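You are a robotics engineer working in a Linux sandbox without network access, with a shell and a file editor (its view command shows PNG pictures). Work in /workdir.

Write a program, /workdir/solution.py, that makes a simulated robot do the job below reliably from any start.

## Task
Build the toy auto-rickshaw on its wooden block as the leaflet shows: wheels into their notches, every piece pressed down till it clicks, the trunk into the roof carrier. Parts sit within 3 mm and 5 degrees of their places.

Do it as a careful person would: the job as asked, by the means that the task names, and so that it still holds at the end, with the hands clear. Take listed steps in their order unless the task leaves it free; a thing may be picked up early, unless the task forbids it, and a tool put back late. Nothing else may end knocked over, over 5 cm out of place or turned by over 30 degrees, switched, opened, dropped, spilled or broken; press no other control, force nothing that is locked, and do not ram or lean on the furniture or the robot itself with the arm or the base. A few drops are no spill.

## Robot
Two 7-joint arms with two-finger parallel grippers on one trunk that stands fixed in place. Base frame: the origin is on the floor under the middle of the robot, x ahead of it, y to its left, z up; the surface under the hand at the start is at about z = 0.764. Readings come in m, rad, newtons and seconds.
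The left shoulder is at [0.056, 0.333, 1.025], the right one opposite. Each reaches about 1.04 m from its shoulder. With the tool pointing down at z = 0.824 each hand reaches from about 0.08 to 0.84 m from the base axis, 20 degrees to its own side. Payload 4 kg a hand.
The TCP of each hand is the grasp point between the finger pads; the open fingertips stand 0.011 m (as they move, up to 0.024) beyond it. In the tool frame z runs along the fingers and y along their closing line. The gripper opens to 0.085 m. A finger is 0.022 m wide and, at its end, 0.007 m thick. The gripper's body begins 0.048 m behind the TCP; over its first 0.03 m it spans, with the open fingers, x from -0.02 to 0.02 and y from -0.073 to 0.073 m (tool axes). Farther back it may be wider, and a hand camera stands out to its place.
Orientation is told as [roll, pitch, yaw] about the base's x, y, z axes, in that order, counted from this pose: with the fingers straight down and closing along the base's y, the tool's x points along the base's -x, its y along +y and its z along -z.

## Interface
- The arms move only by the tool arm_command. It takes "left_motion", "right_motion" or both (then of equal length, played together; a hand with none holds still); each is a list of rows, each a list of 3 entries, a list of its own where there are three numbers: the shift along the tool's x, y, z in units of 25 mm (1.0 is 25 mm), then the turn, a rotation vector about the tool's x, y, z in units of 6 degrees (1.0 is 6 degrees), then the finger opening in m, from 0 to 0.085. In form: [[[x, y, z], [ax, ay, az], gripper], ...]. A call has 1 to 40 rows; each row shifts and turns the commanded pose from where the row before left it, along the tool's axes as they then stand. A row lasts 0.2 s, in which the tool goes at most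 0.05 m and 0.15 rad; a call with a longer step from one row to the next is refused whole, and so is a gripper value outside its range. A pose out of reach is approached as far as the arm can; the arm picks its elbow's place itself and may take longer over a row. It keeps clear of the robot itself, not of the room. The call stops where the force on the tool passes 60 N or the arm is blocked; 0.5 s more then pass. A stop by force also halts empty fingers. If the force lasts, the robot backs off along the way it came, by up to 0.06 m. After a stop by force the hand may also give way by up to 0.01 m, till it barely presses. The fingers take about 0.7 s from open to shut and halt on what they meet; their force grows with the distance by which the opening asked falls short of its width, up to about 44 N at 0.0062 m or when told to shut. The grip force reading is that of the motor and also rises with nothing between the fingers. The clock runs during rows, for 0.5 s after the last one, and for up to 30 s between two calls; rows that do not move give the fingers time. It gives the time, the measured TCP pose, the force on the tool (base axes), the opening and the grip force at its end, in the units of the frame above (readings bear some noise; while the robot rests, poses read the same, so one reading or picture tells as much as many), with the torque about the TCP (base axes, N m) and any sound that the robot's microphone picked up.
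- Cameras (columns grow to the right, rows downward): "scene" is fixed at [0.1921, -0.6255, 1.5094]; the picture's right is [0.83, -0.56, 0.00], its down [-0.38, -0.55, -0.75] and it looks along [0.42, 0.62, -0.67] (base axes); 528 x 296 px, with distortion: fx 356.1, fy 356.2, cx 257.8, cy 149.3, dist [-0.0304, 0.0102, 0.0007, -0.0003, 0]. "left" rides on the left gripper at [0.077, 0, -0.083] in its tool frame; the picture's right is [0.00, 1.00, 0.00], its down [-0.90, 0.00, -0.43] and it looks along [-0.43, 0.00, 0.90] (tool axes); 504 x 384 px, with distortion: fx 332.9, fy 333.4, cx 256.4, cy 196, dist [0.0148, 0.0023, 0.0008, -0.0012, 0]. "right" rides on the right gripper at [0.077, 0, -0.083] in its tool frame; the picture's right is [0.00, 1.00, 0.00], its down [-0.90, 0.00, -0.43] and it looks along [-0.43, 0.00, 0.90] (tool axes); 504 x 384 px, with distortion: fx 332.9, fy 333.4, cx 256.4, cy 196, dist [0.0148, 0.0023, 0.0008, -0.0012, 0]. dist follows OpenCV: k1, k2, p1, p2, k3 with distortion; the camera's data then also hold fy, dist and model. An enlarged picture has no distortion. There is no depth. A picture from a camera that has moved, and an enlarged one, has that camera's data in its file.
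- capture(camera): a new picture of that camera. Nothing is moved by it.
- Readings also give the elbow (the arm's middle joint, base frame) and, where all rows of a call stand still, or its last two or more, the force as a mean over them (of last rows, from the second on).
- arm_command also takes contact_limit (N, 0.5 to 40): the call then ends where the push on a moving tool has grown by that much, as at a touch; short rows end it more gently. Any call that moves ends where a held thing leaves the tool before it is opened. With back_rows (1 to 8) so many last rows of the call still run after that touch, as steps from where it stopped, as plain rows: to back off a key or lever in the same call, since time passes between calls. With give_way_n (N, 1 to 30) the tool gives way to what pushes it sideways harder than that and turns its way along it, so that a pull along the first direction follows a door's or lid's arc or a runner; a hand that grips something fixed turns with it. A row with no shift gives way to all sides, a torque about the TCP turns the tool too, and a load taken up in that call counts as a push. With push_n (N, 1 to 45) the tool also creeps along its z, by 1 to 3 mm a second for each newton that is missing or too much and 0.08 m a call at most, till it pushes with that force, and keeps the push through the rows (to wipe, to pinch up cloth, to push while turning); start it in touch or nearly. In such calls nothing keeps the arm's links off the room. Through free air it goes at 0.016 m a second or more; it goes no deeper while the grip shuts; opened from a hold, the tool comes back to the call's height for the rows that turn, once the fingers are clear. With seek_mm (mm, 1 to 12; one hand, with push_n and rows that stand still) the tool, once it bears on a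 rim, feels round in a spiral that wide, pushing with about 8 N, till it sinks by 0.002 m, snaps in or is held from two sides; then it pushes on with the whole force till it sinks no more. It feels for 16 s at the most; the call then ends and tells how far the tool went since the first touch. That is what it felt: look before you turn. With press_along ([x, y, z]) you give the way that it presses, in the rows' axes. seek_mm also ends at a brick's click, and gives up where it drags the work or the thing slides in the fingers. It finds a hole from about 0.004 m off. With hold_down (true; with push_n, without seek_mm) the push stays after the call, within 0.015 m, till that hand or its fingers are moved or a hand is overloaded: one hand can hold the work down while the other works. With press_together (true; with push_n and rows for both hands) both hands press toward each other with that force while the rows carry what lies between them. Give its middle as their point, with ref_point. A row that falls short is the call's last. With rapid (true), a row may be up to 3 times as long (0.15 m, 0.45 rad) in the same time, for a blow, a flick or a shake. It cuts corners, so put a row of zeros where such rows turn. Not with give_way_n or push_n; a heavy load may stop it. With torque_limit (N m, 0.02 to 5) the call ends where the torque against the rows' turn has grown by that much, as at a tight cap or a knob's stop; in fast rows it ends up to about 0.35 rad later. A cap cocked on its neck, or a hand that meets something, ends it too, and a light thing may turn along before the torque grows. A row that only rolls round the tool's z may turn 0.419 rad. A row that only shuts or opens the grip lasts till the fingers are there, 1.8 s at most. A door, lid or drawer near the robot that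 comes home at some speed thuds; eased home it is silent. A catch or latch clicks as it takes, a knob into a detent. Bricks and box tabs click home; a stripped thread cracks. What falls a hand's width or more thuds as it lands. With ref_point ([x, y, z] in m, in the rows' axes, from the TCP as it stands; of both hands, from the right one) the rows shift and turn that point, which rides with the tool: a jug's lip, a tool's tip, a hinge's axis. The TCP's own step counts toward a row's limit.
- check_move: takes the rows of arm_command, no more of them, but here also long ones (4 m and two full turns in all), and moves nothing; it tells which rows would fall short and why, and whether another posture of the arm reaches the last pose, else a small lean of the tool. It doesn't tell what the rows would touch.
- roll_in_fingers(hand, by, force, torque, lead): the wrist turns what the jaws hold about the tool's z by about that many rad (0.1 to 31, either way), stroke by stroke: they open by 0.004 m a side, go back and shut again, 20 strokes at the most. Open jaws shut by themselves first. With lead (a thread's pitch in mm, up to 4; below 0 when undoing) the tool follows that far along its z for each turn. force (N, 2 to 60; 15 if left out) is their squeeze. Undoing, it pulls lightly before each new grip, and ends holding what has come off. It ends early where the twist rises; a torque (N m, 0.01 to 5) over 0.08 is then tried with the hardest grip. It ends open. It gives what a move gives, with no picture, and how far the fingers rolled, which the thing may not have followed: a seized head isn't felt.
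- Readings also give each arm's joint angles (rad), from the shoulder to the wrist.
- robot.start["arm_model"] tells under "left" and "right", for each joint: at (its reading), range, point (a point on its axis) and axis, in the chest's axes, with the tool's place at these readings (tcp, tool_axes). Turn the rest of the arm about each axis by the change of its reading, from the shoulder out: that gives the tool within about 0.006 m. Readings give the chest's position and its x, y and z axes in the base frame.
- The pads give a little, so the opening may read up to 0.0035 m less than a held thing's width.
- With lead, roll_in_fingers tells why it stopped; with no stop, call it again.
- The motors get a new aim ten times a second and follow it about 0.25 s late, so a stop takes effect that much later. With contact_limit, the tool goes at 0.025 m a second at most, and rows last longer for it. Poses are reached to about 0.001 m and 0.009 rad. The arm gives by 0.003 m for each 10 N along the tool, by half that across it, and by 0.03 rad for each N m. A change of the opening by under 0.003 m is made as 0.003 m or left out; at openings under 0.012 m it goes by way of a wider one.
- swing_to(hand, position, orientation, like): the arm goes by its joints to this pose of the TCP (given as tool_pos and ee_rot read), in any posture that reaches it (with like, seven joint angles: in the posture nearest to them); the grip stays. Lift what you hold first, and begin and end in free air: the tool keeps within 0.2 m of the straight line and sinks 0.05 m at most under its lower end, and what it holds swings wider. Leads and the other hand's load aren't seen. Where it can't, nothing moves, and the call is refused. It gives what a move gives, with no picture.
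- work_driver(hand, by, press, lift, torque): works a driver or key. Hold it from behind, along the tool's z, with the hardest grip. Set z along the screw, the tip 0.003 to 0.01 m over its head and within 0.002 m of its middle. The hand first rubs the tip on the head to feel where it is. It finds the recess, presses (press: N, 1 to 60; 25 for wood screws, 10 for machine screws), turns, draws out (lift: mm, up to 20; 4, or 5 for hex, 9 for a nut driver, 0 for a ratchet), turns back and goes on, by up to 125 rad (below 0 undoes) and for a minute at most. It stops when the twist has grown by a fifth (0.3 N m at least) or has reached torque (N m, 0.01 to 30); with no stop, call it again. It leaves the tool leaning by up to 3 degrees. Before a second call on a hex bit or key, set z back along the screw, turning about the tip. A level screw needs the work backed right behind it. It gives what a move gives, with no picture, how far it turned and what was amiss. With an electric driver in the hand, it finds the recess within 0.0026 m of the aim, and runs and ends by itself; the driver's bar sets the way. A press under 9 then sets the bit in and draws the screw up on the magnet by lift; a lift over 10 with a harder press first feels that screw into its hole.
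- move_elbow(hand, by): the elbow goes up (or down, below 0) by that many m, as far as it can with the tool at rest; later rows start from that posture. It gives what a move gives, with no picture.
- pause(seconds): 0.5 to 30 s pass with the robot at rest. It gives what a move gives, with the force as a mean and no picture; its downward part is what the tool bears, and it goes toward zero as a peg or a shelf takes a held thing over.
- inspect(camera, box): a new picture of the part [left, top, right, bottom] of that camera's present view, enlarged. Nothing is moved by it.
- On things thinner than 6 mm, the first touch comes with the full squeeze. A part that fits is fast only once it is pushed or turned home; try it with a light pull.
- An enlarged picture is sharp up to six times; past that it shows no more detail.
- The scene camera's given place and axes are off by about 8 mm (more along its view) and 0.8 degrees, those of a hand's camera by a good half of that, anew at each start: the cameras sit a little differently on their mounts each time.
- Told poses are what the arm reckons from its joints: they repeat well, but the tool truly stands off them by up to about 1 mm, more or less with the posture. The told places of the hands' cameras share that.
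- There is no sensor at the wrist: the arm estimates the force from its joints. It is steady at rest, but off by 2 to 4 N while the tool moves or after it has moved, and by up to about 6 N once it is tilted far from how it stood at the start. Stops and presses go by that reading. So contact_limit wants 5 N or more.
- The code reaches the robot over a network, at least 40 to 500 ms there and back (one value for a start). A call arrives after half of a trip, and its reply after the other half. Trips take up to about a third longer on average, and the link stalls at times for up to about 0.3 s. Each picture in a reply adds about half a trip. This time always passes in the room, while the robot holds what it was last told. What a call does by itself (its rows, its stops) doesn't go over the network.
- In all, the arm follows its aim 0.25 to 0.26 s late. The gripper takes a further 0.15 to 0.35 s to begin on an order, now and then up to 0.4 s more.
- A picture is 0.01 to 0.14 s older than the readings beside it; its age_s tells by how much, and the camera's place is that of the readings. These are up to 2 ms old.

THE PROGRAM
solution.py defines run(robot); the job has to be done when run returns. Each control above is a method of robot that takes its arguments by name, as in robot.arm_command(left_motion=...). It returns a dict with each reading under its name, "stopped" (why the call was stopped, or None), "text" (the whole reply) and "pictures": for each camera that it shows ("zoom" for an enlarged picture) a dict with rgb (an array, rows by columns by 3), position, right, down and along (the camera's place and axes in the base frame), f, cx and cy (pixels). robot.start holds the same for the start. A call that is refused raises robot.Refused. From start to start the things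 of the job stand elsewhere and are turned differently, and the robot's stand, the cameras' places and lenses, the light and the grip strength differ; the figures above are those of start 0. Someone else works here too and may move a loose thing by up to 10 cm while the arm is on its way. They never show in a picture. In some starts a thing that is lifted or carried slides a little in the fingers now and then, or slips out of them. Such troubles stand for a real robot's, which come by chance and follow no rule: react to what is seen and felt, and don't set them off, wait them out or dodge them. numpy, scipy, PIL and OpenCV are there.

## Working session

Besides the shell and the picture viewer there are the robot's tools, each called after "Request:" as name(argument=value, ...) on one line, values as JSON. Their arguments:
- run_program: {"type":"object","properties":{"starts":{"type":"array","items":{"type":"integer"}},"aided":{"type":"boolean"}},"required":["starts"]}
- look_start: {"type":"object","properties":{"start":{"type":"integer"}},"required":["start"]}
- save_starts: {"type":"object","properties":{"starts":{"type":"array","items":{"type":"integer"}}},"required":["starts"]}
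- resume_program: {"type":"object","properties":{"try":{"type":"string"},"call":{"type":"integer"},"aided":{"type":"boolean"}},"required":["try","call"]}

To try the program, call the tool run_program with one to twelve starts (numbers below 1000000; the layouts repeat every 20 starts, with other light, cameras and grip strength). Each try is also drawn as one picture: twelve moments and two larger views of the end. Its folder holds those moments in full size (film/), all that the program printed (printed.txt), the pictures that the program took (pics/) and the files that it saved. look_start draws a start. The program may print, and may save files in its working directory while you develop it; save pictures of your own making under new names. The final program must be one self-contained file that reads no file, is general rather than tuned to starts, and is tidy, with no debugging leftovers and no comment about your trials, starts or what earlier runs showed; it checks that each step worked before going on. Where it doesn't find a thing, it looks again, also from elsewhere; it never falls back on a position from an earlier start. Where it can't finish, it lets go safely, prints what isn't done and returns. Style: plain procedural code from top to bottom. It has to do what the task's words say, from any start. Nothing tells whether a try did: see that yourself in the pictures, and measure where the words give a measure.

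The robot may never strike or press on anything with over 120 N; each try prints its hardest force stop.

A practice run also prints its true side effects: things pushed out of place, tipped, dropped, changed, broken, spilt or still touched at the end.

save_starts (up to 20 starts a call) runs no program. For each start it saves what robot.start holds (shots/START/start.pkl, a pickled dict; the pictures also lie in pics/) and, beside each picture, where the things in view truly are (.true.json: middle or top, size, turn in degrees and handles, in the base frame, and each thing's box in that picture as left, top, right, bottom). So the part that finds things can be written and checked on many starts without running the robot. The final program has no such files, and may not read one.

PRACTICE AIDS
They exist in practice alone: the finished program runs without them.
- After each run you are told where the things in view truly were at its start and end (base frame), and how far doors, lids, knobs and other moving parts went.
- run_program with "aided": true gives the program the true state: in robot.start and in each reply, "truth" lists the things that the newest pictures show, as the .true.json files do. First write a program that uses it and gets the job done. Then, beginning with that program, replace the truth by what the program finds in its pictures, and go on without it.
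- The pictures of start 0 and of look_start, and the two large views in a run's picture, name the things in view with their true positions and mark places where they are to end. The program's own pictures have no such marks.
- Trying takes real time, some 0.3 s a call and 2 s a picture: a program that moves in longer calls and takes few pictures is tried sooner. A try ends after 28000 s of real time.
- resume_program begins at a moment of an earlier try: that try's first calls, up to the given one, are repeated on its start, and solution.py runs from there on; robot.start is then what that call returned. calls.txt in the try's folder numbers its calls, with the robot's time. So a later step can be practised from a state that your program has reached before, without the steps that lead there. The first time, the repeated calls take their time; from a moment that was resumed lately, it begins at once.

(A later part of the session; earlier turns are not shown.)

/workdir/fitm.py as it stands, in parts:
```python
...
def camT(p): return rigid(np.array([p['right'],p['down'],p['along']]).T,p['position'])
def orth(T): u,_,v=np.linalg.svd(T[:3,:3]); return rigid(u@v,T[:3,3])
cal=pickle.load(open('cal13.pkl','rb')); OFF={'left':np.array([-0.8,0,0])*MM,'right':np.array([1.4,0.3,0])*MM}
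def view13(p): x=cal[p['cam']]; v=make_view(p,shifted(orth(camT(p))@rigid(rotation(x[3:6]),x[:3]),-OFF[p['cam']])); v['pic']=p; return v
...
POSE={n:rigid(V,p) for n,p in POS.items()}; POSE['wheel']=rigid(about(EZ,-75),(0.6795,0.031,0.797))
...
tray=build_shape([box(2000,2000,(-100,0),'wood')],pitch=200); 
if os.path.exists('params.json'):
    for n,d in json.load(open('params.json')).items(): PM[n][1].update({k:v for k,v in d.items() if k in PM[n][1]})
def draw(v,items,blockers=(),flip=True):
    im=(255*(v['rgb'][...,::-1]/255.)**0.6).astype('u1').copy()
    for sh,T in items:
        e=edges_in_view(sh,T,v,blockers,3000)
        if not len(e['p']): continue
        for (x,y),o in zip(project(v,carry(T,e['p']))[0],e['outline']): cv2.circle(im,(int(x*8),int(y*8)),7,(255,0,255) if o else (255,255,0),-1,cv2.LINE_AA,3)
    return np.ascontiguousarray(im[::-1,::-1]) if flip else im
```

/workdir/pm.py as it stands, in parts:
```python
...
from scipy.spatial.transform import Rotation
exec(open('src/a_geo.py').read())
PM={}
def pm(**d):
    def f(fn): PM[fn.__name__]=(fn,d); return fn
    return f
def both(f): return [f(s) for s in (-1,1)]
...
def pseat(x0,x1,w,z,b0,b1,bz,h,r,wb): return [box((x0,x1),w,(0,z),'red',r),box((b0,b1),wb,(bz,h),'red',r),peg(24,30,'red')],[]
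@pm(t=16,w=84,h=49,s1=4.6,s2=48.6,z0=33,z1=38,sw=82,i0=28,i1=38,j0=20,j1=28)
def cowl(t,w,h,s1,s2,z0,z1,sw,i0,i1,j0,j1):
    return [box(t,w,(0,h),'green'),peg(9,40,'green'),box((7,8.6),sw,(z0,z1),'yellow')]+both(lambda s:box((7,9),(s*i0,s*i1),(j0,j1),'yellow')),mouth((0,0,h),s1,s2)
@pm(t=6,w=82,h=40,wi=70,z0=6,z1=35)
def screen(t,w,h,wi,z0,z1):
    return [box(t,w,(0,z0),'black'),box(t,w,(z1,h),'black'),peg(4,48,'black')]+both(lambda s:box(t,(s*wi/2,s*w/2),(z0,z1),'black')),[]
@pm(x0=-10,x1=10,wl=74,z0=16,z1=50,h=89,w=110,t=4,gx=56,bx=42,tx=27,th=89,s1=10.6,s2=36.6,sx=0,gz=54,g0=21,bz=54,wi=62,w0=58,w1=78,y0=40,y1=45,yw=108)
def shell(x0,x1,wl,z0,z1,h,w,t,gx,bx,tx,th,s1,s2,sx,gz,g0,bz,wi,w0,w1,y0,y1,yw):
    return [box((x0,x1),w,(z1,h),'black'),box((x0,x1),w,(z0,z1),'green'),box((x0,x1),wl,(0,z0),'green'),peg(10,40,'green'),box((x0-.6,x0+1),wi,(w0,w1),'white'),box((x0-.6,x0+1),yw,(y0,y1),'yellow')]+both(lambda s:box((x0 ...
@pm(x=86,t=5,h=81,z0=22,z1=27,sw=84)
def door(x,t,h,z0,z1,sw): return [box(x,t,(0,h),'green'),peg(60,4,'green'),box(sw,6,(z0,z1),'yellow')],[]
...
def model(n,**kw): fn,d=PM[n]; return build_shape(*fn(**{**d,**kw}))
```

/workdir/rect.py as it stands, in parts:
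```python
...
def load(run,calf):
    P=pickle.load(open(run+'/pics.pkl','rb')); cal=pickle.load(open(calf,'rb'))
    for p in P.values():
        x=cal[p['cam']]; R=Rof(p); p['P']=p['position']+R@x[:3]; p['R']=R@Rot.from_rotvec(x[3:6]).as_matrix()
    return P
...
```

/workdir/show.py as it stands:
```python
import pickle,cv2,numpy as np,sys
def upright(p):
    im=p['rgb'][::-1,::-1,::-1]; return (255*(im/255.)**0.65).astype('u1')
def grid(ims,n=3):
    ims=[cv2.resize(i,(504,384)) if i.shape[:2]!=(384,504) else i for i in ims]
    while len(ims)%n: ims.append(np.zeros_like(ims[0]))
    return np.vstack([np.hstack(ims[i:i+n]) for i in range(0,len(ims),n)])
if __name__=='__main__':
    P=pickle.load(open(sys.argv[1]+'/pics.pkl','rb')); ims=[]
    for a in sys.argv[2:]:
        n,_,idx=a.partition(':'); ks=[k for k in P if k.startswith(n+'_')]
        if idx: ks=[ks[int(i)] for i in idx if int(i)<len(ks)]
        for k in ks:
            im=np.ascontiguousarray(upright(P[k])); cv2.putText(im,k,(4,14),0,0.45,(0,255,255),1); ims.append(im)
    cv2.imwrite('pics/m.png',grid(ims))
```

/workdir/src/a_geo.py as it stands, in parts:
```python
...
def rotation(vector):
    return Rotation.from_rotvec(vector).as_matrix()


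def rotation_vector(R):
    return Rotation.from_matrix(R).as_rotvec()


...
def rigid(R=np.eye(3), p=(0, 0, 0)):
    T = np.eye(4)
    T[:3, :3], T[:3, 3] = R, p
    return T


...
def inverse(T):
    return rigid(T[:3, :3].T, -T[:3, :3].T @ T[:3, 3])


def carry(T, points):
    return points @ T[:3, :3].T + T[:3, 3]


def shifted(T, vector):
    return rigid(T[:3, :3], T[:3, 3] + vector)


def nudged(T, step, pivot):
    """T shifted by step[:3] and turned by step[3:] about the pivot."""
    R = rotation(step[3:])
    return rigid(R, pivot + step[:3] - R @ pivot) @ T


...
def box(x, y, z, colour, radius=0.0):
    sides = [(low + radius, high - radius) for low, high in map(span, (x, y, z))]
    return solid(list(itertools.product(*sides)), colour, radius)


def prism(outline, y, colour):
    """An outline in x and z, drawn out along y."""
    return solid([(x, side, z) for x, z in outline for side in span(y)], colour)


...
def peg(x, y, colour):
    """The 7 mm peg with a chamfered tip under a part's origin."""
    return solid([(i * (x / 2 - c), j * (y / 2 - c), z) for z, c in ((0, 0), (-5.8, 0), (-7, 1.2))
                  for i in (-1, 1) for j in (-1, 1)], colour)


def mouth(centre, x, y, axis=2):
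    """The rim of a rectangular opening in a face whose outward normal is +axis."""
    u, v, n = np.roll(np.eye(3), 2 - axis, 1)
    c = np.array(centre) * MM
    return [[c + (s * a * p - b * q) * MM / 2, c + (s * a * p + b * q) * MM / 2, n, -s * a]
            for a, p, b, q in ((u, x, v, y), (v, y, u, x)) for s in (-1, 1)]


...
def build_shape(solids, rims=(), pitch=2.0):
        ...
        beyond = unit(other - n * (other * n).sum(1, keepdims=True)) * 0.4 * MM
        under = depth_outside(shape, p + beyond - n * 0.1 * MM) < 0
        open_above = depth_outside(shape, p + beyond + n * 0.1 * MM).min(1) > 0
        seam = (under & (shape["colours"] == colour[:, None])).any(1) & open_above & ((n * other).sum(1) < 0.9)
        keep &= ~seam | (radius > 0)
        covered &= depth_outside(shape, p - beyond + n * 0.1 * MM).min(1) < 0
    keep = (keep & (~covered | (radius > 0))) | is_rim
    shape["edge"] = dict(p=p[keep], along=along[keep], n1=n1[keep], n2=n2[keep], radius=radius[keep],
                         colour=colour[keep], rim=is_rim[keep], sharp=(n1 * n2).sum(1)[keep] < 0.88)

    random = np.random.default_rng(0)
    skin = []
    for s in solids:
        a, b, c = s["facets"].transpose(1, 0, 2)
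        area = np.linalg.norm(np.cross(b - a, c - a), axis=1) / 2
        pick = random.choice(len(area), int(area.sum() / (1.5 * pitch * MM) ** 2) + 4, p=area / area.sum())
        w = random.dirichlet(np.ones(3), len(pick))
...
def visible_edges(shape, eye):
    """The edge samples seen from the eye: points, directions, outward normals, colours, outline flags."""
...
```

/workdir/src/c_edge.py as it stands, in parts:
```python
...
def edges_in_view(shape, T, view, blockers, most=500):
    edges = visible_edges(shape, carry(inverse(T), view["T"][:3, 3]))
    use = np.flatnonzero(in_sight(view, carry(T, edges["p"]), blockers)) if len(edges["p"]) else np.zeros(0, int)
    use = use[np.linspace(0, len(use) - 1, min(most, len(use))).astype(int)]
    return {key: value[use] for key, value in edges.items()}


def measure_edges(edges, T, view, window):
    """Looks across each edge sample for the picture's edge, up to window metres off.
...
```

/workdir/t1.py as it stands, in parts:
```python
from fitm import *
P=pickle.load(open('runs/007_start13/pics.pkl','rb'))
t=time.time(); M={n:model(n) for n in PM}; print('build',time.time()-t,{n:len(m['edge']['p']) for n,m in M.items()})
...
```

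```bash
cd /workdir && cat > bundle.py <<'EOF'
# joint fit: per-view camera corrections (soft), hand-eye, poses, model parameters
from fitm import *
from scipy.spatial import cKDTree
def joint(views,objs,names,free_params=True,view_sigma=(0.15e-3,np.radians(0.04)),window=1.0,blockers=(),pose_sigma=None,fixed=()):
    """objs: dict key->[model name,T]; views have 'hand','told','mount' keys; 'see' list of keys"""
    M={n:model(n) for n in set(o[0] for o in objs.values())}
    idx={};N=0
    def add(k,n):
        nonlocal N; idx[k]=slice(N,N+n); N+=n
    for h in('left','right'): add(h,9)
    for k in objs: add(k,6)
    grp=sorted(set(v['group'] for v in views))
    for g in grp: add(('g',g),6)
    pert={}
    if free_params:
        for n in names:
            for q,val in PM[n][1].items():
                if (n,q) in fixed: continue
                add((n,q),1); pert[n,q]=model(n,**{q:val+0.1})
    H=np.zeros((N,N)); b=np.zeros(N); stats={}
    for v in views:
        for k in v['see']:
            n,T=objs[k]; bl=[(M[objs[m][0]],objs[m][1]) for m in v.get('near',()) if m!=k]+list(v.get('bl',{}).get(k,()))
            e=edges_in_view(M[n],T,v,bl,1500)
            if len(e['p'])<8: continue
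            pts,nr,gap,st,sc=measure_edges(e,T,v,window*MM)
            tol=np.maximum(0.25*window*MM,0.5/sc); w=st*tol**2/(tol**2+gap**2)**2*0.15
            J=np.zeros((len(pts),N)); C=v['T']
            J[:,idx[k]]=np.c_[nr,np.cross(pts-T[:3,3],nr)]
            Jc=-np.c_[nr@C[:3,:3],np.cross(pts-C[:3,3],nr)@C[:3,:3]]
            J[:,idx[v['hand']]]=np.c_[Jc,0*nr]; J[:,idx['g',v['group']]]=Jc
            if free_params and n in names:
                eye=carry(inverse(T),C[:3,3])
                for q in PM[n][1]:
                    if (n,q) not in pert: continue
                    e2=visible_edges(pert[n,q],eye); d,i=cKDTree(np.c_[e2['p'],e2['out']*4*MM]).query(np.c_[e['p'],e['out']*4*MM])
                    D=e2['p'][i]-e['p']; D-=e['along']*(D*e['along']).sum(1,keepdims=True); D[np.linalg.norm(D,axis=1)>0.25*MM]=0
                    J[:,idx[n,q]]=((D@T[:3,:3].T*nr).sum(1)/0.1)[:,None]
            u=np.flatnonzero(np.abs(J).sum(0)); Ju=J[:,u]; H[np.ix_(u,u)]+=Ju.T@(Ju*w[:,None]); b[u]+=Ju.T@(w*gap)
            stats.setdefault(k,[]).append(np.c_[gap/MM,st])
    def prior(k,sig,cur=0):
        i=np.arange(N)[idx[k]]; H[i,i]+=1/np.array(sig)**2; b[i]-=cur/np.array(sig)**2
    for h in('left','right'): prior(h,[3e-3]*3+[.01]*3+[1e-3]*3)
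    for g in grp: prior(('g',g),[view_sigma[0]]*3+[view_sigma[1]]*3,DV.setdefault(g,np.zeros(6)))
    for k,(n,T) in objs.items():
        if pose_sigma and k in pose_sigma:
            T0,sg=pose_sigma[k]; prior(k,sg,np.r_[T[:3,3]-T0[:3,3],rotation_vector(T[:3,:3]@T0[:3,:3].T)])
        else: prior(k,[2e-3]*3+[.05]*3)
    for k in pert: prior(k,[0.7])
    x=np.linalg.solve(H,b); sd=np.sqrt(np.diag(np.linalg.inv(H)))
    for h in('left','right'): cal[h][:6]+=x[idx[h]][:6]
    for g in grp: DV[g]+=x[idx['g',g]]
    for k in objs: objs[k][1]=nudged(objs[k][1],x[idx[k]],objs[k][1][:3,3])
    SD={}
    for n,q in pert: PM[n][1][q]=round(float(PM[n][1][q]+np.clip(x[idx[n,q]][0],-1,1)),2); SD[n,q]=sd[idx[n,q]][0]
    for v in views: place(v)
    return {k:np.vstack(s) for k,s in stats.items()},SD
DV={}
def place(v):
    p=v['pic']; x=cal[p['cam']][:6]+DV.get(v['group'],0); v['T']=shifted(orth(camT(p))@rigid(rotation(x[3:6]),x[:3]),-OFF[p['cam']])
def load007():
    P=pickle.load(open('runs/007_start13/pics.pkl','rb')); views=[]
    for k,p in P.items():
        n,g=k.split('_',1); n=n.rstrip('FMR')
        if n in('cap','cradle','wheel'): continue
        v=view13(p); v.update(hand=p['cam'],group=g,see=[n]+(['door2'] if n=='door' else []),name=k)
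        v['near']=[m for m in POSE if np.linalg.norm(POSE[m][:3,3]-POSE[n][:3,3])<0.16]
        if n not in('axle','trunk'): v['bl']={m:[(tray,rigid(p=(0,0,0.78)))] for m in v['see']}
        views.append(v)
    return views
POSE['door2']=rigid(V,(0.76,0.41,0.78))
def save(objs): json.dump({n:PM[n][1] for n in PM},open('params.json','w')); pickle.dump((cal,DV,objs),open('bundle.pkl','wb'))
def report(objs,stats,SD):
    for k,(n,T) in objs.items():
        if k not in stats: continue
        s=stats[k]; D=inverse(POSE[k])@T if k in POSE else T
        print(k,D[:3,3]*1000,np.degrees(rotation_vector(D[:3,:3])),'inl %.2f'%((np.abs(s[:,0])<0.3)*s[:,1]).mean(),'|',' '.join('%s=%.1f%s'%(q,v,'?' if SD[n,q]>0.25 else '') for q,v in PM[n][1].items() if (n,q) in SD))
EOF
cat > t2.py <<'EOF'
from bundle import *
views=load007(); objs={k:[k.rstrip('2'),T.copy()] for k,T in POSE.items()}
ps={k:(POSE[k],[.3e-3,.3e-3,.1e-3,.005,.005,.01]) for k in POSE if k not in('wheel','axle','trunk')}
ps={k:(T,[s*3 for s in sg]) for k,(T,sg) in ps.items()}
for w in (3,2,2,1.5):
    t=time.time(); st,SD=joint(views,objs,[],False,window=w,pose_sigma=ps); print(w,time.time()-t,cal['left'][:6]*1000,cal['right'][:6]*1000)
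report(objs,st,SD)
for g,d in DV.items(): print(g,d[:3]*1000,np.degrees(d[3:]))
pickle.dump((cal,DV,objs),open('bundle.pkl','wb'))
EOF
python t2.py
```

```text
3 1.014000654220581 [ -5.5   -0.17  -6.24  -3.49  -0.25 -13.86] [-1.94  3.    2.86 -2.42  3.47  1.08]
2 0.8308227062225342 [ -5.54  -0.19  -6.32  -3.48  -0.31 -13.64] [-1.96  2.98  2.79 -2.33  3.43  1.  ]
2 0.6503658294677734 [ -5.55  -0.2   -6.34  -3.45  -0.36 -13.42] [-1.97  2.99  2.74 -2.23  3.39  1.11]
1.5 0.6834855079650879 [ -5.54  -0.22  -6.35  -3.51  -0.4  -13.36] [-1.95  3.02  2.72 -2.13  3.29  1.33]
frame [0.04 0.29 0.27] [ 0.2  -0.01  0.09] inl 0.79 | 
floor [0.09 0.17 0.21] [ 0.07 -0.08  0.03] inl 0.76 | 
mud [-0.16  0.45 -0.12] [0.42 0.12 0.18] inl 0.69 | 
lamp [-0.2   0.15  0.05] [ 0.12 -0.59 -0.17] inl 0.46 | 
bar [0.04 0.16 0.2 ] [ 0.16  0.02 -0.25] inl 0.31 | 
dseat [ 0.13  0.11 -0.22] [-0.07 -0.18 -0.06] inl 0.53 | 
pseat [-0.5   0.07 -0.42] [-0.37  0.75  0.18] inl 0.36 | 
cowl [0.27 0.04 0.1 ] [-0.08 -0.34  0.08] inl 0.49 | 
screen [ 0.04  0.25 -0.08] [ 0.15 -0.03  0.07] inl 0.83 | 
shell [0.11 0.11 0.11] [-0.1  -0.49  0.01] inl 0.34 | 
door [ 0.    0.21 -0.01] [-0.07 -0.09 -0.05] inl 0.75 | 
canopy [-0.21  0.03  0.12] [0.11 0.04 0.09] inl 0.55 | 
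carrier [-0.06  0.08 -0.23] [0.14 0.   0.12] inl 0.72 | 
axle [-0.04  0.28  0.18] [ 0.36 -0.26  0.03] inl 0.35 | 
trunk [-1.    0.29 -0.13] [1.12 1.36 0.61] inl 0.27 | 
door2 [-0.06  0.35  0.07] [ 0.07 -0.07 -0.06] inl 0.85 | 
Lfloor_-25_20 [-0.06  0.05  0.01] [-0.02 -0.03 -0.01]
Lfloor_-25_270 [-0.01  0.03  0.01] [-0.02  0.   -0.  ]
Lfloor_-25_340 [0.01 0.   0.01] [-0.    0.    0.01]
Lfloor_-25_90 [ 0.06  0.06 -0.02] [-0.01  0.02  0.  ]
Lfloor_-5_180 [-0.    0.02  0.04] [-0.01 -0.01  0.  ]
Lfloor_20_150 [-0.02 -0.01  0.05] [-0.   -0.01 -0.  ]
Lfloor_20_270 [ 0.01 -0.04  0.07] [ 0.02  0.   -0.  ]
Llamp_-25_20 [ 0.02 -0.02 -0.01] [ 0.01  0.   -0.  ]
Llamp_-25_270 [-0.02  0.02 -0.03] [ 0.   -0.01  0.01]
Llamp_-25_340 [ 0.01 -0.06  0.02] [ 0.02  0.   -0.01]
Llamp_-25_90 [-0.02  0.01 -0.05] [-0.01 -0.   -0.  ]
Llamp_20_150 [ 0.   -0.01 -0.05] [-0.    0.   -0.01]
Llamp_20_270 [-0.01 -0.03 -0.03] [0.02 0.   0.  ]
Lmud_-25_20 [-0.   -0.04 -0.  ] [ 0.02  0.01 -0.  ]
Lmud_-25_270 [ 0.    0.05 -0.02] [-0.02  0.    0.  ]
Lmud_-25_340 [ 0.02 -0.01  0.02] [0.   0.01 0.01]
Lmud_20_150 [ 0.02 -0.02 -0.03] [ 0.01  0.01 -0.  ]
Rcanopy_-25_-20 [ 0.02 -0.07  0.02] [0.02 0.01 0.  ]
Rcanopy_-25_-270 [-0.1   0.   -0.05] [ 0.01 -0.04 -0.  ]
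Rcanopy_-25_-340 [0.01 0.01 0.  ] [-0.    0.   -0.01]
Rcanopy_-25_-90 [ 0.07 -0.   -0.02] [0.01 0.02 0.01]
Rcanopy_-5_-180 [0.05 0.08 0.07] [-0.04  0.03 -0.01]
Rcanopy_20_-150 [ 0.06 -0.   -0.04] [0.01 0.02 0.02]
Rcanopy_20_-270 [0.08 0.05 0.04] [-0.02  0.04  0.  ]
Rcarrier_-25_-20 [-0.02 -0.1   0.08] [ 0.04 -0.   -0.01]
Rcarrier_-25_-270 [-0.06 -0.05 -0.09] [ 0.   -0.03  0.  ]
Rcarrier_-25_-340 [ 0.06 -0.01 -0.01] [ 0.01  0.02 -0.  ]
Rcarrier_20_-150 [-0.08 -0.   -0.13] [ 0.01 -0.03 -0.01]
Rframe_-25_-20 [-0.05 -0.1   0.08] [ 0.03 -0.02  0.01]
Rframe_-25_-270 [-0.04  0.13 -0.01] [-0.05 -0.   -0.01]
Rframe_-25_-340 [-0.01  0.01 -0.01] [-0.   -0.01  0.01]
Rframe_20_-150 [0.01 0.03 0.06] [-0.02  0.01 -0.01]
```

```bash
cd /workdir && cat > t3.py <<'EOF'
from bundle import *
R0=np.diag([-1.,1,-1])
def tool(r,h): return rigid(Rotation.from_euler('xyz',r[h+'_ee_rot']).as_matrix()@R0,r[h+'_tool_pos'])
P=pickle.load(open('runs/007_start13/pics.pkl','rb'))
for h in('left','right'):
    A=[];b=[];Rs=[]
    for k,p in P.items():
        if k.startswith('cap') and p['cam']==h:
            T=tool(p['reading'],h); C=camT(p); A.append(np.c_[T[:3,:3],np.eye(3)]); b.append(C[:3,3]-T[:3,3]); Rs.append(T[:3,:3].T@orth(C)[:3,:3]); last=p
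    x=np.linalg.lstsq(np.vstack(A),np.concatenate(b),rcond=None)[0]; print(h,x*1000); print(((np.concatenate(b)-np.vstack(A)@x)*1000).reshape(-1,3).std(0))
    m=Rotation.from_matrix(Rs).mean(); print(m.as_matrix(),np.degrees((Rotation.from_matrix(Rs)*m.inv()).as_rotvec()).std(0))
print({k:v for k,v in last.items() if k not in('rgb',)})
for s in (13,0,1,2):
    st=pickle.load(open(f'shots/{s}/start.pkl','rb'))
    for h in('left','right'):
        D=inverse(tool(st,h))@camT(st['pictures'][h]); print(s,h,D[:3,3]*1000,D[:3,2], st['pictures'][h]['f'])
EOF
python t3.py
```

```text
Traceback (most recent call last):
  File "/workdir/t3.py", line 9, in <module>
    T=tool(p['reading'],h); C=camT(p); A.append(np.c_[T[:3,:3],np.eye(3)]); b.append(C[:3,3]-T[:3,3]); Rs.append(T[:3,:3].T@orth(C)[:3,:3]); last=p
  File "/workdir/t3.py", line 3, in tool
    def tool(r,h): return rigid(Rotation.from_euler('xyz',r[h+'_ee_rot']).as_matrix()@R0,r[h+'_tool_pos'])
                                                          ~^^^^^^^^^^^^^
KeyError: 'left_ee_rot'
```

```bash
cd /workdir && python -c "
import pickle
for r in ('007','009'):
    P=pickle.load(open(f'runs/{r}_start13/pics.pkl','rb'))
    for k in list(P)[:2]: print(k,{a:b for a,b in P[k].items() if a!='rgb'})
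"; cat runs/010_start13/printed.txt | head -60; tail -25 runs/010_start13/solution.py
```

```text
cap_Lfloor_-25_20 {'position': array([0.322 , 0.2509, 1.0396]), 'right': array([-0.3437,  0.9391, -0.0026]), 'down': array([0.5971, 0.2207, 0.7712]), 'along': array([ 0.7248,  0.2635, -0.6366]), 'f': 332.9, 'cx': 256.4, 'cy': 196.0, 'fy': 333.4, 'dist': array([ 0.0148,  0.0023,  0.0008, -0.0012,  0.    ]), 'model': 'radial', 'age_s': 0.048, 'cam': 'left', 'reading': {'stopped': None, 'taken': ''}}
floor_Lfloor_-25_20 {'position': array([0.322 , 0.2509, 1.0396]), 'right': array([-0.3437,  0.939 , -0.0026]), 'down': array([0.5971, 0.2207, 0.7712]), 'along': array([ 0.7248,  0.2635, -0.6366]), 'f': 645.6, 'cx': 251.3, 'cy': 280.1, 'age_s': 0.038, 'cam': 'left', 'box': [np.float64(127.418691257462), np.float64(51.69379929184977), np.float64(386.5179152038014), np.float64(249.1027318223941)], 'reading': {'stopped': None, '1.94 times; it has an f, cx and cy of its own': ''}}
grip_-90_0.085 {'position': array([ 0.4059, -0.1787,  1.2763]), 'right': array([-0.9864,  0.0213, -0.1627]), 'down': array([-0.0823,  0.7938,  0.6027]), 'along': array([ 0.142 ,  0.6078, -0.7812]), 'f': 658.9, 'cx': 249.4, 'cy': 156.0, 'age_s': 0.025, 'cam': 'right', 'box': [np.float64(130.6795624255355), np.float64(117.46656971461486), np.float64(385.43981910037127), np.float64(311.56962241925163)], 'reading': {'stopped': None, 'clock': 19.3, 'left_tool_pos': [0.4494, 0.0007, 1.0216], 'left_ee_rot': [0.011, 1.224, 1.585], 'left_wrist_force': [-0.6, 1.6, 1.4], 'left_mean force': [-0.5, 1.56, 1.37], 'left_moment': [-0.03, 0.05, -0.01], 'left_gripper_width': 0.0851, 'left_grip_force': 0.1, 'left_joint angles': [0.026, 0.538, -0.094, 2.012, -1.431, 1.183, 2.499], 'left_elbow': [0.275, 0.33, 1.3868], 'right_tool_pos':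 [0.4173, -0.087, 1.212], 'right_ee_rot': [-0.166, -0.209, 1.583], 'right_wrist_force': [-0.1, 0.4, -1.3], 'right_mean force': [-0.24, 0.4, -1.28], 'right_moment': [-0.1, 0.04, -0.22], 'right_gripper_width': 0.0851, 'right_grip_force': 0.1, 'right_joint angles': [0.731, 0.11, 0.248, 1.246, -0.134, 1.543, -2.077], 'right_elbow': [0.0991, -0.3019, 1.4429], "left joints allow a turn about the tool's z of": [0.524, -5.585], 'chest position': [-0.0001, -0.0, 1.0249], 'chest axes': [[1.0, 0.0, 0.0], [0.0, 1.0, 0.0], [0.0, 0.0, 1.0]]}}
grip_-90_0.04 {'position': array([ 0.4059, -0.1787,  1.2763]), 'right': array([-0.9864,  0.0212, -0.1627]), 'down': array([-0.0823,  0.7938,  0.6027]), 'along': array([ 0.1419,  0.6078, -0.7812]), 'f': 658.9, 'cx': 249.4, 'cy': 156.0, 'age_s': 0.039, 'cam': 'right', 'box': [np.float64(130.6795624255355), np.float64(117.46656971461486), np.float64(385.43981910037127), np.float64(311.56962241925163)], 'reading': {'stopped': None, 'clock': 22.1, 'left_tool_pos': [0.4494, 0.0008, 1.0216], 'left_ee_rot': [0.011, 1.224, 1.585], 'left_wrist_force': [-0.5, 1.6, 1.4], 'left_mean force': [-0.52, 1.6, 1.4], 'left_moment': [-0.04, 0.05, -0.02], 'left_gripper_width': 0.04, 'left_grip_force': 0.2, 'left_joint angles': [0.026, 0.538, -0.094, 2.012, -1.431, 1.183, 2.499], 'left_elbow': [0.2752, 0.33, 1.3861], 'right_tool_pos': [0.4173, -0.087, 1.212], 'right_ee_rot': [-0.166, -0.209, 1.583], 'right_wrist_force': [-0.2, 0.4, -1.3], 'right_mean force': [-0.19, 0.42, -1.3], 'right_moment': [-0.1, 0.04, -0.22], 'right_gripper_width': 0.0851, 'right_grip_force': 0.1, 'right_joint angles': [0.731, 0.11, 0.248, 1.246, -0.134, 1.543, -2.077], 'right_elbow': [0.0991, -0.3019, 1.4429], "left joints allow a turn about the tool's z of": [0.524, -5.585], 'chest position': [-0.0001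, -0.0, 1.0249], 'chest axes': [[1.0, 0.0, 0.0], [0.0, 1.0, 0.0], [0.0, 0.0, 1.0]]}}
axle at [ 0.1 -0.7  0.3]
  grip 0.0067 [-0.6  0.5 -0.7]
  hover [-0.4 -0.4  8.9] [-0.9, 1.6, -1.6]
    6 [-0.1  0.2  5.4] [-0.4, 1.2, -1.9] [-0.16, 0.16, -0.06] []
    3 [0.6 0.  3.1] [-0.6, 1.9, -1.1] [-0.35, 0.12, 0.06] []
    0 [ 0.5 -0.1  1. ] [-1.3, 1.6, -0.9] [-0.52, -0.09, -0.02] []
    -1 [-0.4 -0.3 -1.5] [-1.1, 1.4, -1.8] [-0.38, -0.13, 0.18] []
    -2 [ 0.1  0.4 -1.5] [-0.8, 0.6, -1.8] [-0.38, -0.16, 0.08] []
    -3 [ 0.1  0.4 -1.4] [-0.9, 1.9, 2.5] [-0.32, -0.03, -0.11] []
    same [ 0.   0.2 -1.5] [-0.6, 1.8, 2.3]
    pull [-0.1  0.1  0.2] [-0.9, 1.1, -2.0] []
floor at [ 0.9  0.3 -0.4]
  grip 0.0081 [-0.1 -0.5  1.1]
  hover [ 0.3 -0.9  8.7] [-0.4, 0.5, -0.2]
    6 [-0.6  0.1  5.9] [-0.5, 0.6, -0.1] [-0.16, 0.05, 0.03] []
    4 [1.1 0.6 4.4] [-0.5, -0.4, 0.3] [-0.04, 0.01, 0.11] []
    2 [-0.3 -0.4  2.5] [-0.2, -0.1, 0.5] [-0.24, -0.11, -0.18] []
    0 [-0.1 -0.5  2.2] [-1.0, 0.2, 3.3] [-0.23, -0.03, -0.18] []
    -2 [ 0.4 -0.4  1.2] [-1.3, 0.4, 8.6] [-0.49, 0.35, 0.01] ['heard: snap']
    -4 [ 0.4 -0.4  1.2] [-4.3, 1.6, 17.1] [-0.39, 0.48, 0.01] []
    -6 [ 0.4 -0.4  1.2] [-6.1, 2.2, 27.3] [-0.32, 0.62, 0.02] []
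    -8 [ 0.4 -0.4  1. ] [-10.9, 4.8, 40.4] [-0.27, 0.5, 0.05] []
    -10 [ 1.9 -0.5 -5.1] [-11.0, 5.8, 47.3] [0.04, 0.05, 0.09] []
    same [ 2.  -0.5 -5.1] [-10.3, 5.1, 46.5]
    pull [ 1.9 -0.5 -5.1] [-3.0, 2.0, 34.6] []
left [0.59  0.068 0.941] err [ -3.6   2.  -25.4] [0.46 1.03 0.01] [] dt 1.2 F [0.5, 1.2, -1.9] q [0.538, 0.761, 0.161, 1.152, -0.112, 1.236, -0.384]
Traceback (most recent call last):
  File "solution.py", line 119, in run
    b.move(h,g=g,strict=False); b.move(h,q+up)
                                ~~~~~~^^^^^^^^
  File "solution.py", line 61, in move
    if strict: s.save(); raise SystemError('move failed')
                         ^^^^^^^^^^^^^^^^^^^^^^^^^^^^^^^^
SystemError: move failed
    return best[1:]
def run(robot):
    b=B(robot); h='left'
    V=np.array([0.59,0.055,0.805])
    def v(x,y,z): return V+np.array([y,-x,z])/1000
    G=[('axle',(0.735,0.121,0.809),180,0.03,(0.735,0.121,0.797),v(-85.5,0,-4)),
       ('floor',(0.54,0.308,0.826),180,0.03,(0.54,0.295,0.78),v(0,0,0)),
       ('mud',(0.735,0.240,0.818),90,0.055,(0.735,0.248,0.78),v(66,0,0)),
       ('lamp',(0.655,0.239,0.810),90,0.04,(0.655,0.24,0.78),v(96.5,0,36)),
       ('dseat',(0.655,0.35,0.809),90,0.05,(0.655,0.35,0.78),v(7,0,10)),
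       ('pseat',(0.655,0.448,0.839),180,0.03,(0.655,0.43,0.78),v(-76,0,10)),
       ('bar',(0.655,0.295,0.839),180,0.03,(0.655,0.295,0.78),v(30,0,10))]
    b.travel('right',[0.40,-0.4,1.1],ori(0,0,-120)); b.travel(h,[0.5,0.3,1.0],ori(0,0,150))
    for n,p,yaw,g,a,t in G:
        p=np.array(p); up=np.array([0,0,0.09]); q=p-np.array(a)+t
        b.travel(h,p+up,ori(0,0,yaw)); b.move(h,p+[0,0,0.03],g=g,hold=1); r=b.move(h,p,step=0.015,hold=1)
        print(n,'at',np.round((pose(r,h)[0]-p)*1000,1)); r=b.move(h,g=0.0); print('  grip',r[h+'_gripper_width'],np.round((pose(r,h)[0]-p)*1000,1))
        b.move(h,p+up); b.travel(h,q+[0,0,0.06],ori(0,0,yaw)); r=b.move(h,q+[0,0,0.009],hold=1); print('  hover',np.round((pose(r,h)[0]-q)*1000,1),r[h+'_wrist_force'])
        for z in ([6,3,0,-1,-2,-3] if n=='axle' else [6,4,2,0,-2,-4,-6,-8,-10,-12]):
            r=b.move(h,q+[0,0,z/1000],strict=False); print('   ',z,np.round((pose(r,h)[0]-q)*1000,1),r[h+'_wrist_force'],r[h+'_moment'],extra(r))
            if any('click' in e for e in extra(r)) or r[h+'_wrist_force'][2]>42: break
        r=b.move(h,pose(r,h)[0],hold=1,strict=False);print('    same',np.round((pose(r,h)[0]-q)*1000,1),r[h+'_wrist_force'])
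        r=b.move(h,q+[0,0,0.002],strict=False); print('    pull',np.round((pose(r,h)[0]-q)*1000,1),r[h+'_wrist_force'],extra(r))
        b.move(h,g=g,strict=False); b.move(h,q+up)
    b.travel(h,[0.5,0.3,1.0],ori(0,0,150))
```

```bash
cd /workdir && sed -i "s#runs/007_start13#runs/009_start13#; s/if k.startswith('cap') and p\['cam'\]==h:/if p['cam']==h and h+'_ee_rot' in p['reading']:/" t3.py && sed -i '/^print({k:v/d' t3.py && python t3.py
```

```text
left [ 76.92  -0.05 -82.93  -0.79   0.22  -0.05]
[0.18 0.15 0.16]
[[ 0.   -0.9  -0.43]
 [ 1.    0.    0.  ]
 [ 0.   -0.43  0.9 ]] [0.06 0.05 0.04]
right [ 38.12  -0.61 -41.42  -5.69 -45.85  32.15]
[0.05 0.03 0.  ]
[[ 0.   -0.9  -0.43]
 [ 1.    0.   -0.  ]
 [ 0.   -0.43  0.9 ]] [0. 0. 0.]
13 left [ 77.5   0.2 -83.1] [-0.43 -0.    0.9 ] 332.9
13 right [ 75.4   0.7 -83.6] [-0.43 -0.    0.9 ] 332.9
0 left [ 76.43   0.3  -82.95] [-0.43  0.    0.9 ] 332.9
0 right [ 76.43  -1.42 -83.45] [-0.43  0.    0.9 ] 332.9
1 left [ 77.4   -0.25 -82.8 ] [-0.43 -0.    0.9 ] 332.9
1 right [ 76.53   0.89 -83.35] [-0.43 -0.    0.9 ] 332.9
2 left [ 76.54   0.68 -82.95] [-0.43  0.    0.9 ] 332.9
2 right [ 75.7  -1.2 -82.2] [-0.43  0.    0.9 ] 332.9
```

```bash
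cd /workdir
cat > t4.py <<'EOF'
from bundle import *
c,dv,objs=pickle.load(open('bundle.pkl','rb')); cal.update(c); DV.update(dv)
views=load007()
for v in views: place(v)
M={n:model(n) for n in PM}; ims=[]
for a in sys.argv[1:]:
    n,i=a.split(':'); vs=[v for v in views if n in v['see']]
    bl=[(M[objs[m][0]],objs[m][1]) for m in objs if m!=n]+([(tray,rigid(p=(0,0,0.78)))] if n not in('wheel','axle','trunk') else [])
    for j in i:
        ims.append(draw(vs[int(j,36)],[] if os.environ.get('RAW') else [(M[n],objs[n][1])],bl))
cv2.imwrite('pics/m.png',grid(ims))
EOF
RAW=1 python t4.py shell:0123 cowl:0123 screen:2
```

```text
(no output)
```

View /workdir/pics/m.png

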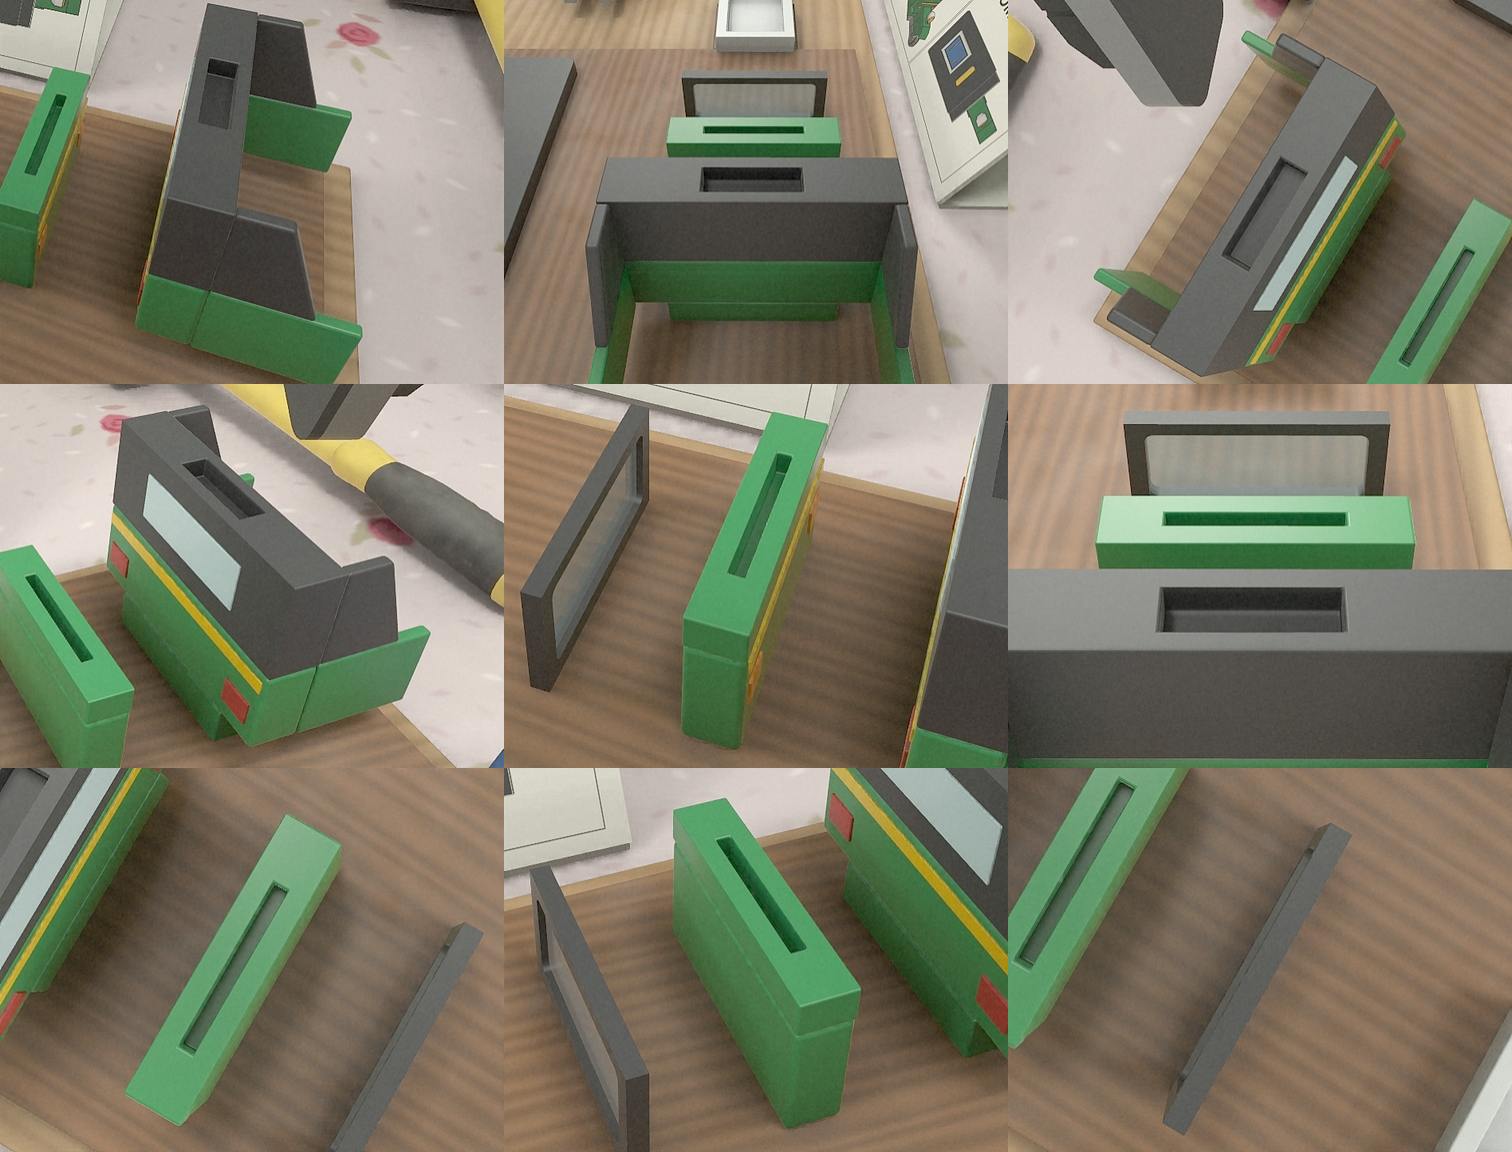

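```bash
cd /workdir && python - <<'EOF'
s=open('pm.py').read()
import re
a=s.index("@pm(t=16,w=84,h=49"); b=s.index("@pm(t=6,w=82")
s=s[:a]+'''@pm(t=16,w=84,h=49,s1=4.6,s2=48.6,z0=33,z1=37,sw=80,i0=28,i1=38,j0=20,j1=28,zt=40,r=1.5,f=8.6,g=9)
def cowl(t,w,h,s1,s2,z0,z1,sw,i0,i1,j0,j1,zt,r,f,g):
    return [box(t,w,(zt,h),'green'),box(t,w,(0,zt+2),'green',r),peg(9,40,'green'),box((7,f),sw,(z0,z1),'yellow')]+both(lambda s:box((7,g),(s*i0,s*i1),(j0,j1),'yellow')),mouth((0,0,h),s1,s2)
'''+s[b:]
a=s.index("@pm(x0=-10,x1=10,wl=74"); b=s.index("@pm(x=86,t=5")
s=s[:a]+'''@pm(x0=-10,x1=10,wl=74,z0=16,z1=50,h=89,w=110,t=4,gx=56,bx=42,tx=27,th=88,s1=10.6,s2=36.6,wi=62,w0=58,w1=78,y0=41,y1=45,yw=106,r0=37,r1=51,r2=22,r3=32,ww=110)
def shell(x0,x1,wl,z0,z1,h,w,t,gx,bx,tx,th,s1,s2,wi,w0,w1,y0,y1,yw,r0,r1,r2,r3,ww):
    return [box((x0,x1),w,(z1,h),'black'),box((x0,x1),w,(z0,z1),'green'),box((x0,x1),wl,(0,z0),'green'),peg(10,40,'green'),box((x0-.6,x0+1),wi,(w0,w1),'white'),box((x0-.6,x0+1),yw,(y0,y1),'yellow')]+both(lambda s:box((x0-1,x0+1),(s*r0,s*r1),(r2,r3),'red'))+both(lambda s:box((x1,gx),(s*ww/2,s*(ww/2-t)),(z0,z1),'green'))+both(lambda s:prism([(x1,z1),(bx,z1),(tx,th),(x1,th)],(s*ww/2,s*(ww/2-t)),'black')),mouth((0,0,h),s1,s2)
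'''+s[b:]
open('pm.py','w').write(s)
s=open('src/a_geo.py').read()
s=s.replace('[keep] < 0.88)','[keep] < 0.85)')
open('src/a_geo.py','w').write(s)
EOF
cat > t5.py <<'EOF'
from bundle import *
c,dv,objs=pickle.load(open('bundle.pkl','rb')); cal.update(c); DV.update(dv)
views=load007()
for v in views: place(v)
names=sys.argv[2:] or [n for n in PM if n not in('wheel',)]
views=[v for v in views if set(v['see'])&set(names)]
ps={k:(POSE[k],[.3e-3,.3e-3,.1e-3,.005,.005,.01]) for k in POSE if k not in('wheel','axle','trunk')}
for w in eval(sys.argv[1]):
    t=time.time(); st,SD=joint(views,objs,names,True,window=w,pose_sigma=ps); print(w,time.time()-t)
report(objs,st,SD); save(objs)
EOF
python t5.py "(3,3,2,2,1.5,1.5,1,1)"
```

```text
3 6.3577282428741455
3 6.440933465957642
2 6.535256385803223
2 7.111325979232788
1.5 7.877445459365845
1.5 6.768165588378906
1 6.221648693084717
1 8.987149477005005
frame [-0.03  0.32 -0.  ] [ 0.14 -0.08  0.02] inl 0.88 | x0=-125.4 x1=-117.3 x2=-50.0 x3=55.1 x4=77.1 x5=118.2 w=72.1 wi=27.0 nw=40.0 f0=9.0 f1=18.0 n1=-85.3 n2=105.2 nh=3.8 nd=8.1 c=1.4 cz=2.0 s1=40.9 s2=24.9 mx=66.1 m1=10.8 m2=22.8 h=15.5
floor [-0.    0.32  0.16] [ 0.04 -0.05  0.03] inl 0.84 | x0=-125.0 x1=-55.0 x2=55.1 w=110.2 wr=74.0 t=8.9 p0=-16.9 p1=-9.1 pw=55.5 ph=43.2 pr=1.9? a=-115.0 b=-76.0 c=7.2 d=30.1 e=46.6 e1=9.6 f=-7.9 fy=48.0 f1=60.5 f2=4.5
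mud [0.04 0.26 0.03] [ 0.17 -0.03  0.05] inl 0.85 | x0=-10.9 x1=8.3? x2=46.2 w=35.6 z1=25.0? h=35.1 a=59.0 az=30.5 b=66.4 bz=19.6? c=64.2? cz=17.8? d=43.4? e=57.6? ez=19.7? t=4.0? s=30.0
lamp [-0.03  0.14  0.01] [-0.   -0.04 -0.05] inl 0.68 | z=13.8 x0=-11.1 r0=5.9 x1=-4.1 r=10.8 x2=8.2 rl=10.0 x3=10.8? r3=7.6? x4=12.3? bx=14.0? by=13.8? bz=4.2?
bar [0.02 0.15 0.01] [ 0.08 -0.07  0.03] inl 0.74 | px=10.2 py=10.8 ph=51.0? z=53.0 r=4.1 rg=5.1 g0=16.8 g1=32.9
dseat [ 0.01  0.1  -0.  ] [-0.02 -0.04 -0.03] inl 0.68 | x=24.0 y=33.7 z=24.1? r=4.2?
pseat [-0.03  0.08  0.  ] [ 0.   -0.06  0.  ] inl 0.60 | x0=-22.7? x1=18.8 w=67.3 z=21.6 b0=-22.8? b1=-12.2? bz=17.1? h=55.6 r=3.6 wb=67.3
cowl [ 0.26  0.01 -0.  ] [ 0.02 -0.01  0.08] inl 0.88 | t=17.0 w=83.8 h=49.0 s1=4.6 s2=48.6? z0=32.2? z1=38.7? sw=80.2? i0=27.9? i1=38.3? j0=19.9? j1=27.9? zt=40.0? r=2.2? f=8.4? g=8.7
screen [ 0.14  0.13 -0.02] [ 0.06 -0.06  0.04] inl 0.83 | t=6.0 w=82.1 h=39.6 wi=70.1 z0=5.8 z1=34.9
shell [-0.27  0.16  0.04] [ 0.08 -0.17  0.05] inl 0.70 | x0=-10.1 x1=9.8 wl=73.2? z0=16.8 z1=50.8 h=89.0 w=109.8 t=4.4 gx=56.3 bx=42.2 tx=26.8 th=88.5 s1=10.6 s2=36.9? wi=60.6? w0=60.0 w1=80.0 y0=41.6 y1=46.8? yw=106.2? r0=36.1? r1=50.4? r2=24.0? r3=32.0? ww=109.4
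door [ 0.07  0.03 -0.06] [-0.07 -0.04  0.01] inl 0.76 | x=85.6 t=4.9 h=80.7 z0=21.7 z1=26.7 sw=84.8?
canopy [-0.01  0.12  0.04] [ 0.11 -0.08  0.03] inl 0.64 | x0=-13.5? x1=152.9 w=113.9 t=11.5 vw=109.5 a=166.5? az=8.9? b=175.3 bz=0.4 c=173.9? cz=-2.2? vz=4.6? s0=102.8? s1=115.5? sw=43.6? sh=32.6? sr=2.6? m=48.4 r=0.2
carrier [-0.16  0.15  0.04] [ 0.09 -0.07  0.06] inl 0.91 | x=68.2 y=54.1 h=13.3 xi=56.0 yi=39.9 f=3.8
axle [-0.02  0.29 -0.38] [ 0.06 -0.15  0.04] inl 0.64 | r=24.8 w=7.5 wt=4.5 rs=21.9 rh=15.1 ra=3.6 c=45.5
trunk [-0.95 -0.13 -0.22] [0.7  1.75 0.9 ] inl 0.73 | x=53.8 y=37.7 z=25.8 r=1.6 a=13.7 b=16.3
door2 [ 0.    0.1  -0.02] [ 0.06 -0.04 -0.01] inl 0.87 | x=85.6 t=4.9 h=80.7 z0=21.7 z1=26.7 sw=84.8?
```

```bash
cd /workdir && python t4.py pseat:015 canopy:046 lamp:14 axle:0 dseat:4 shell:0 mud:0
```

```text
(no output)
```

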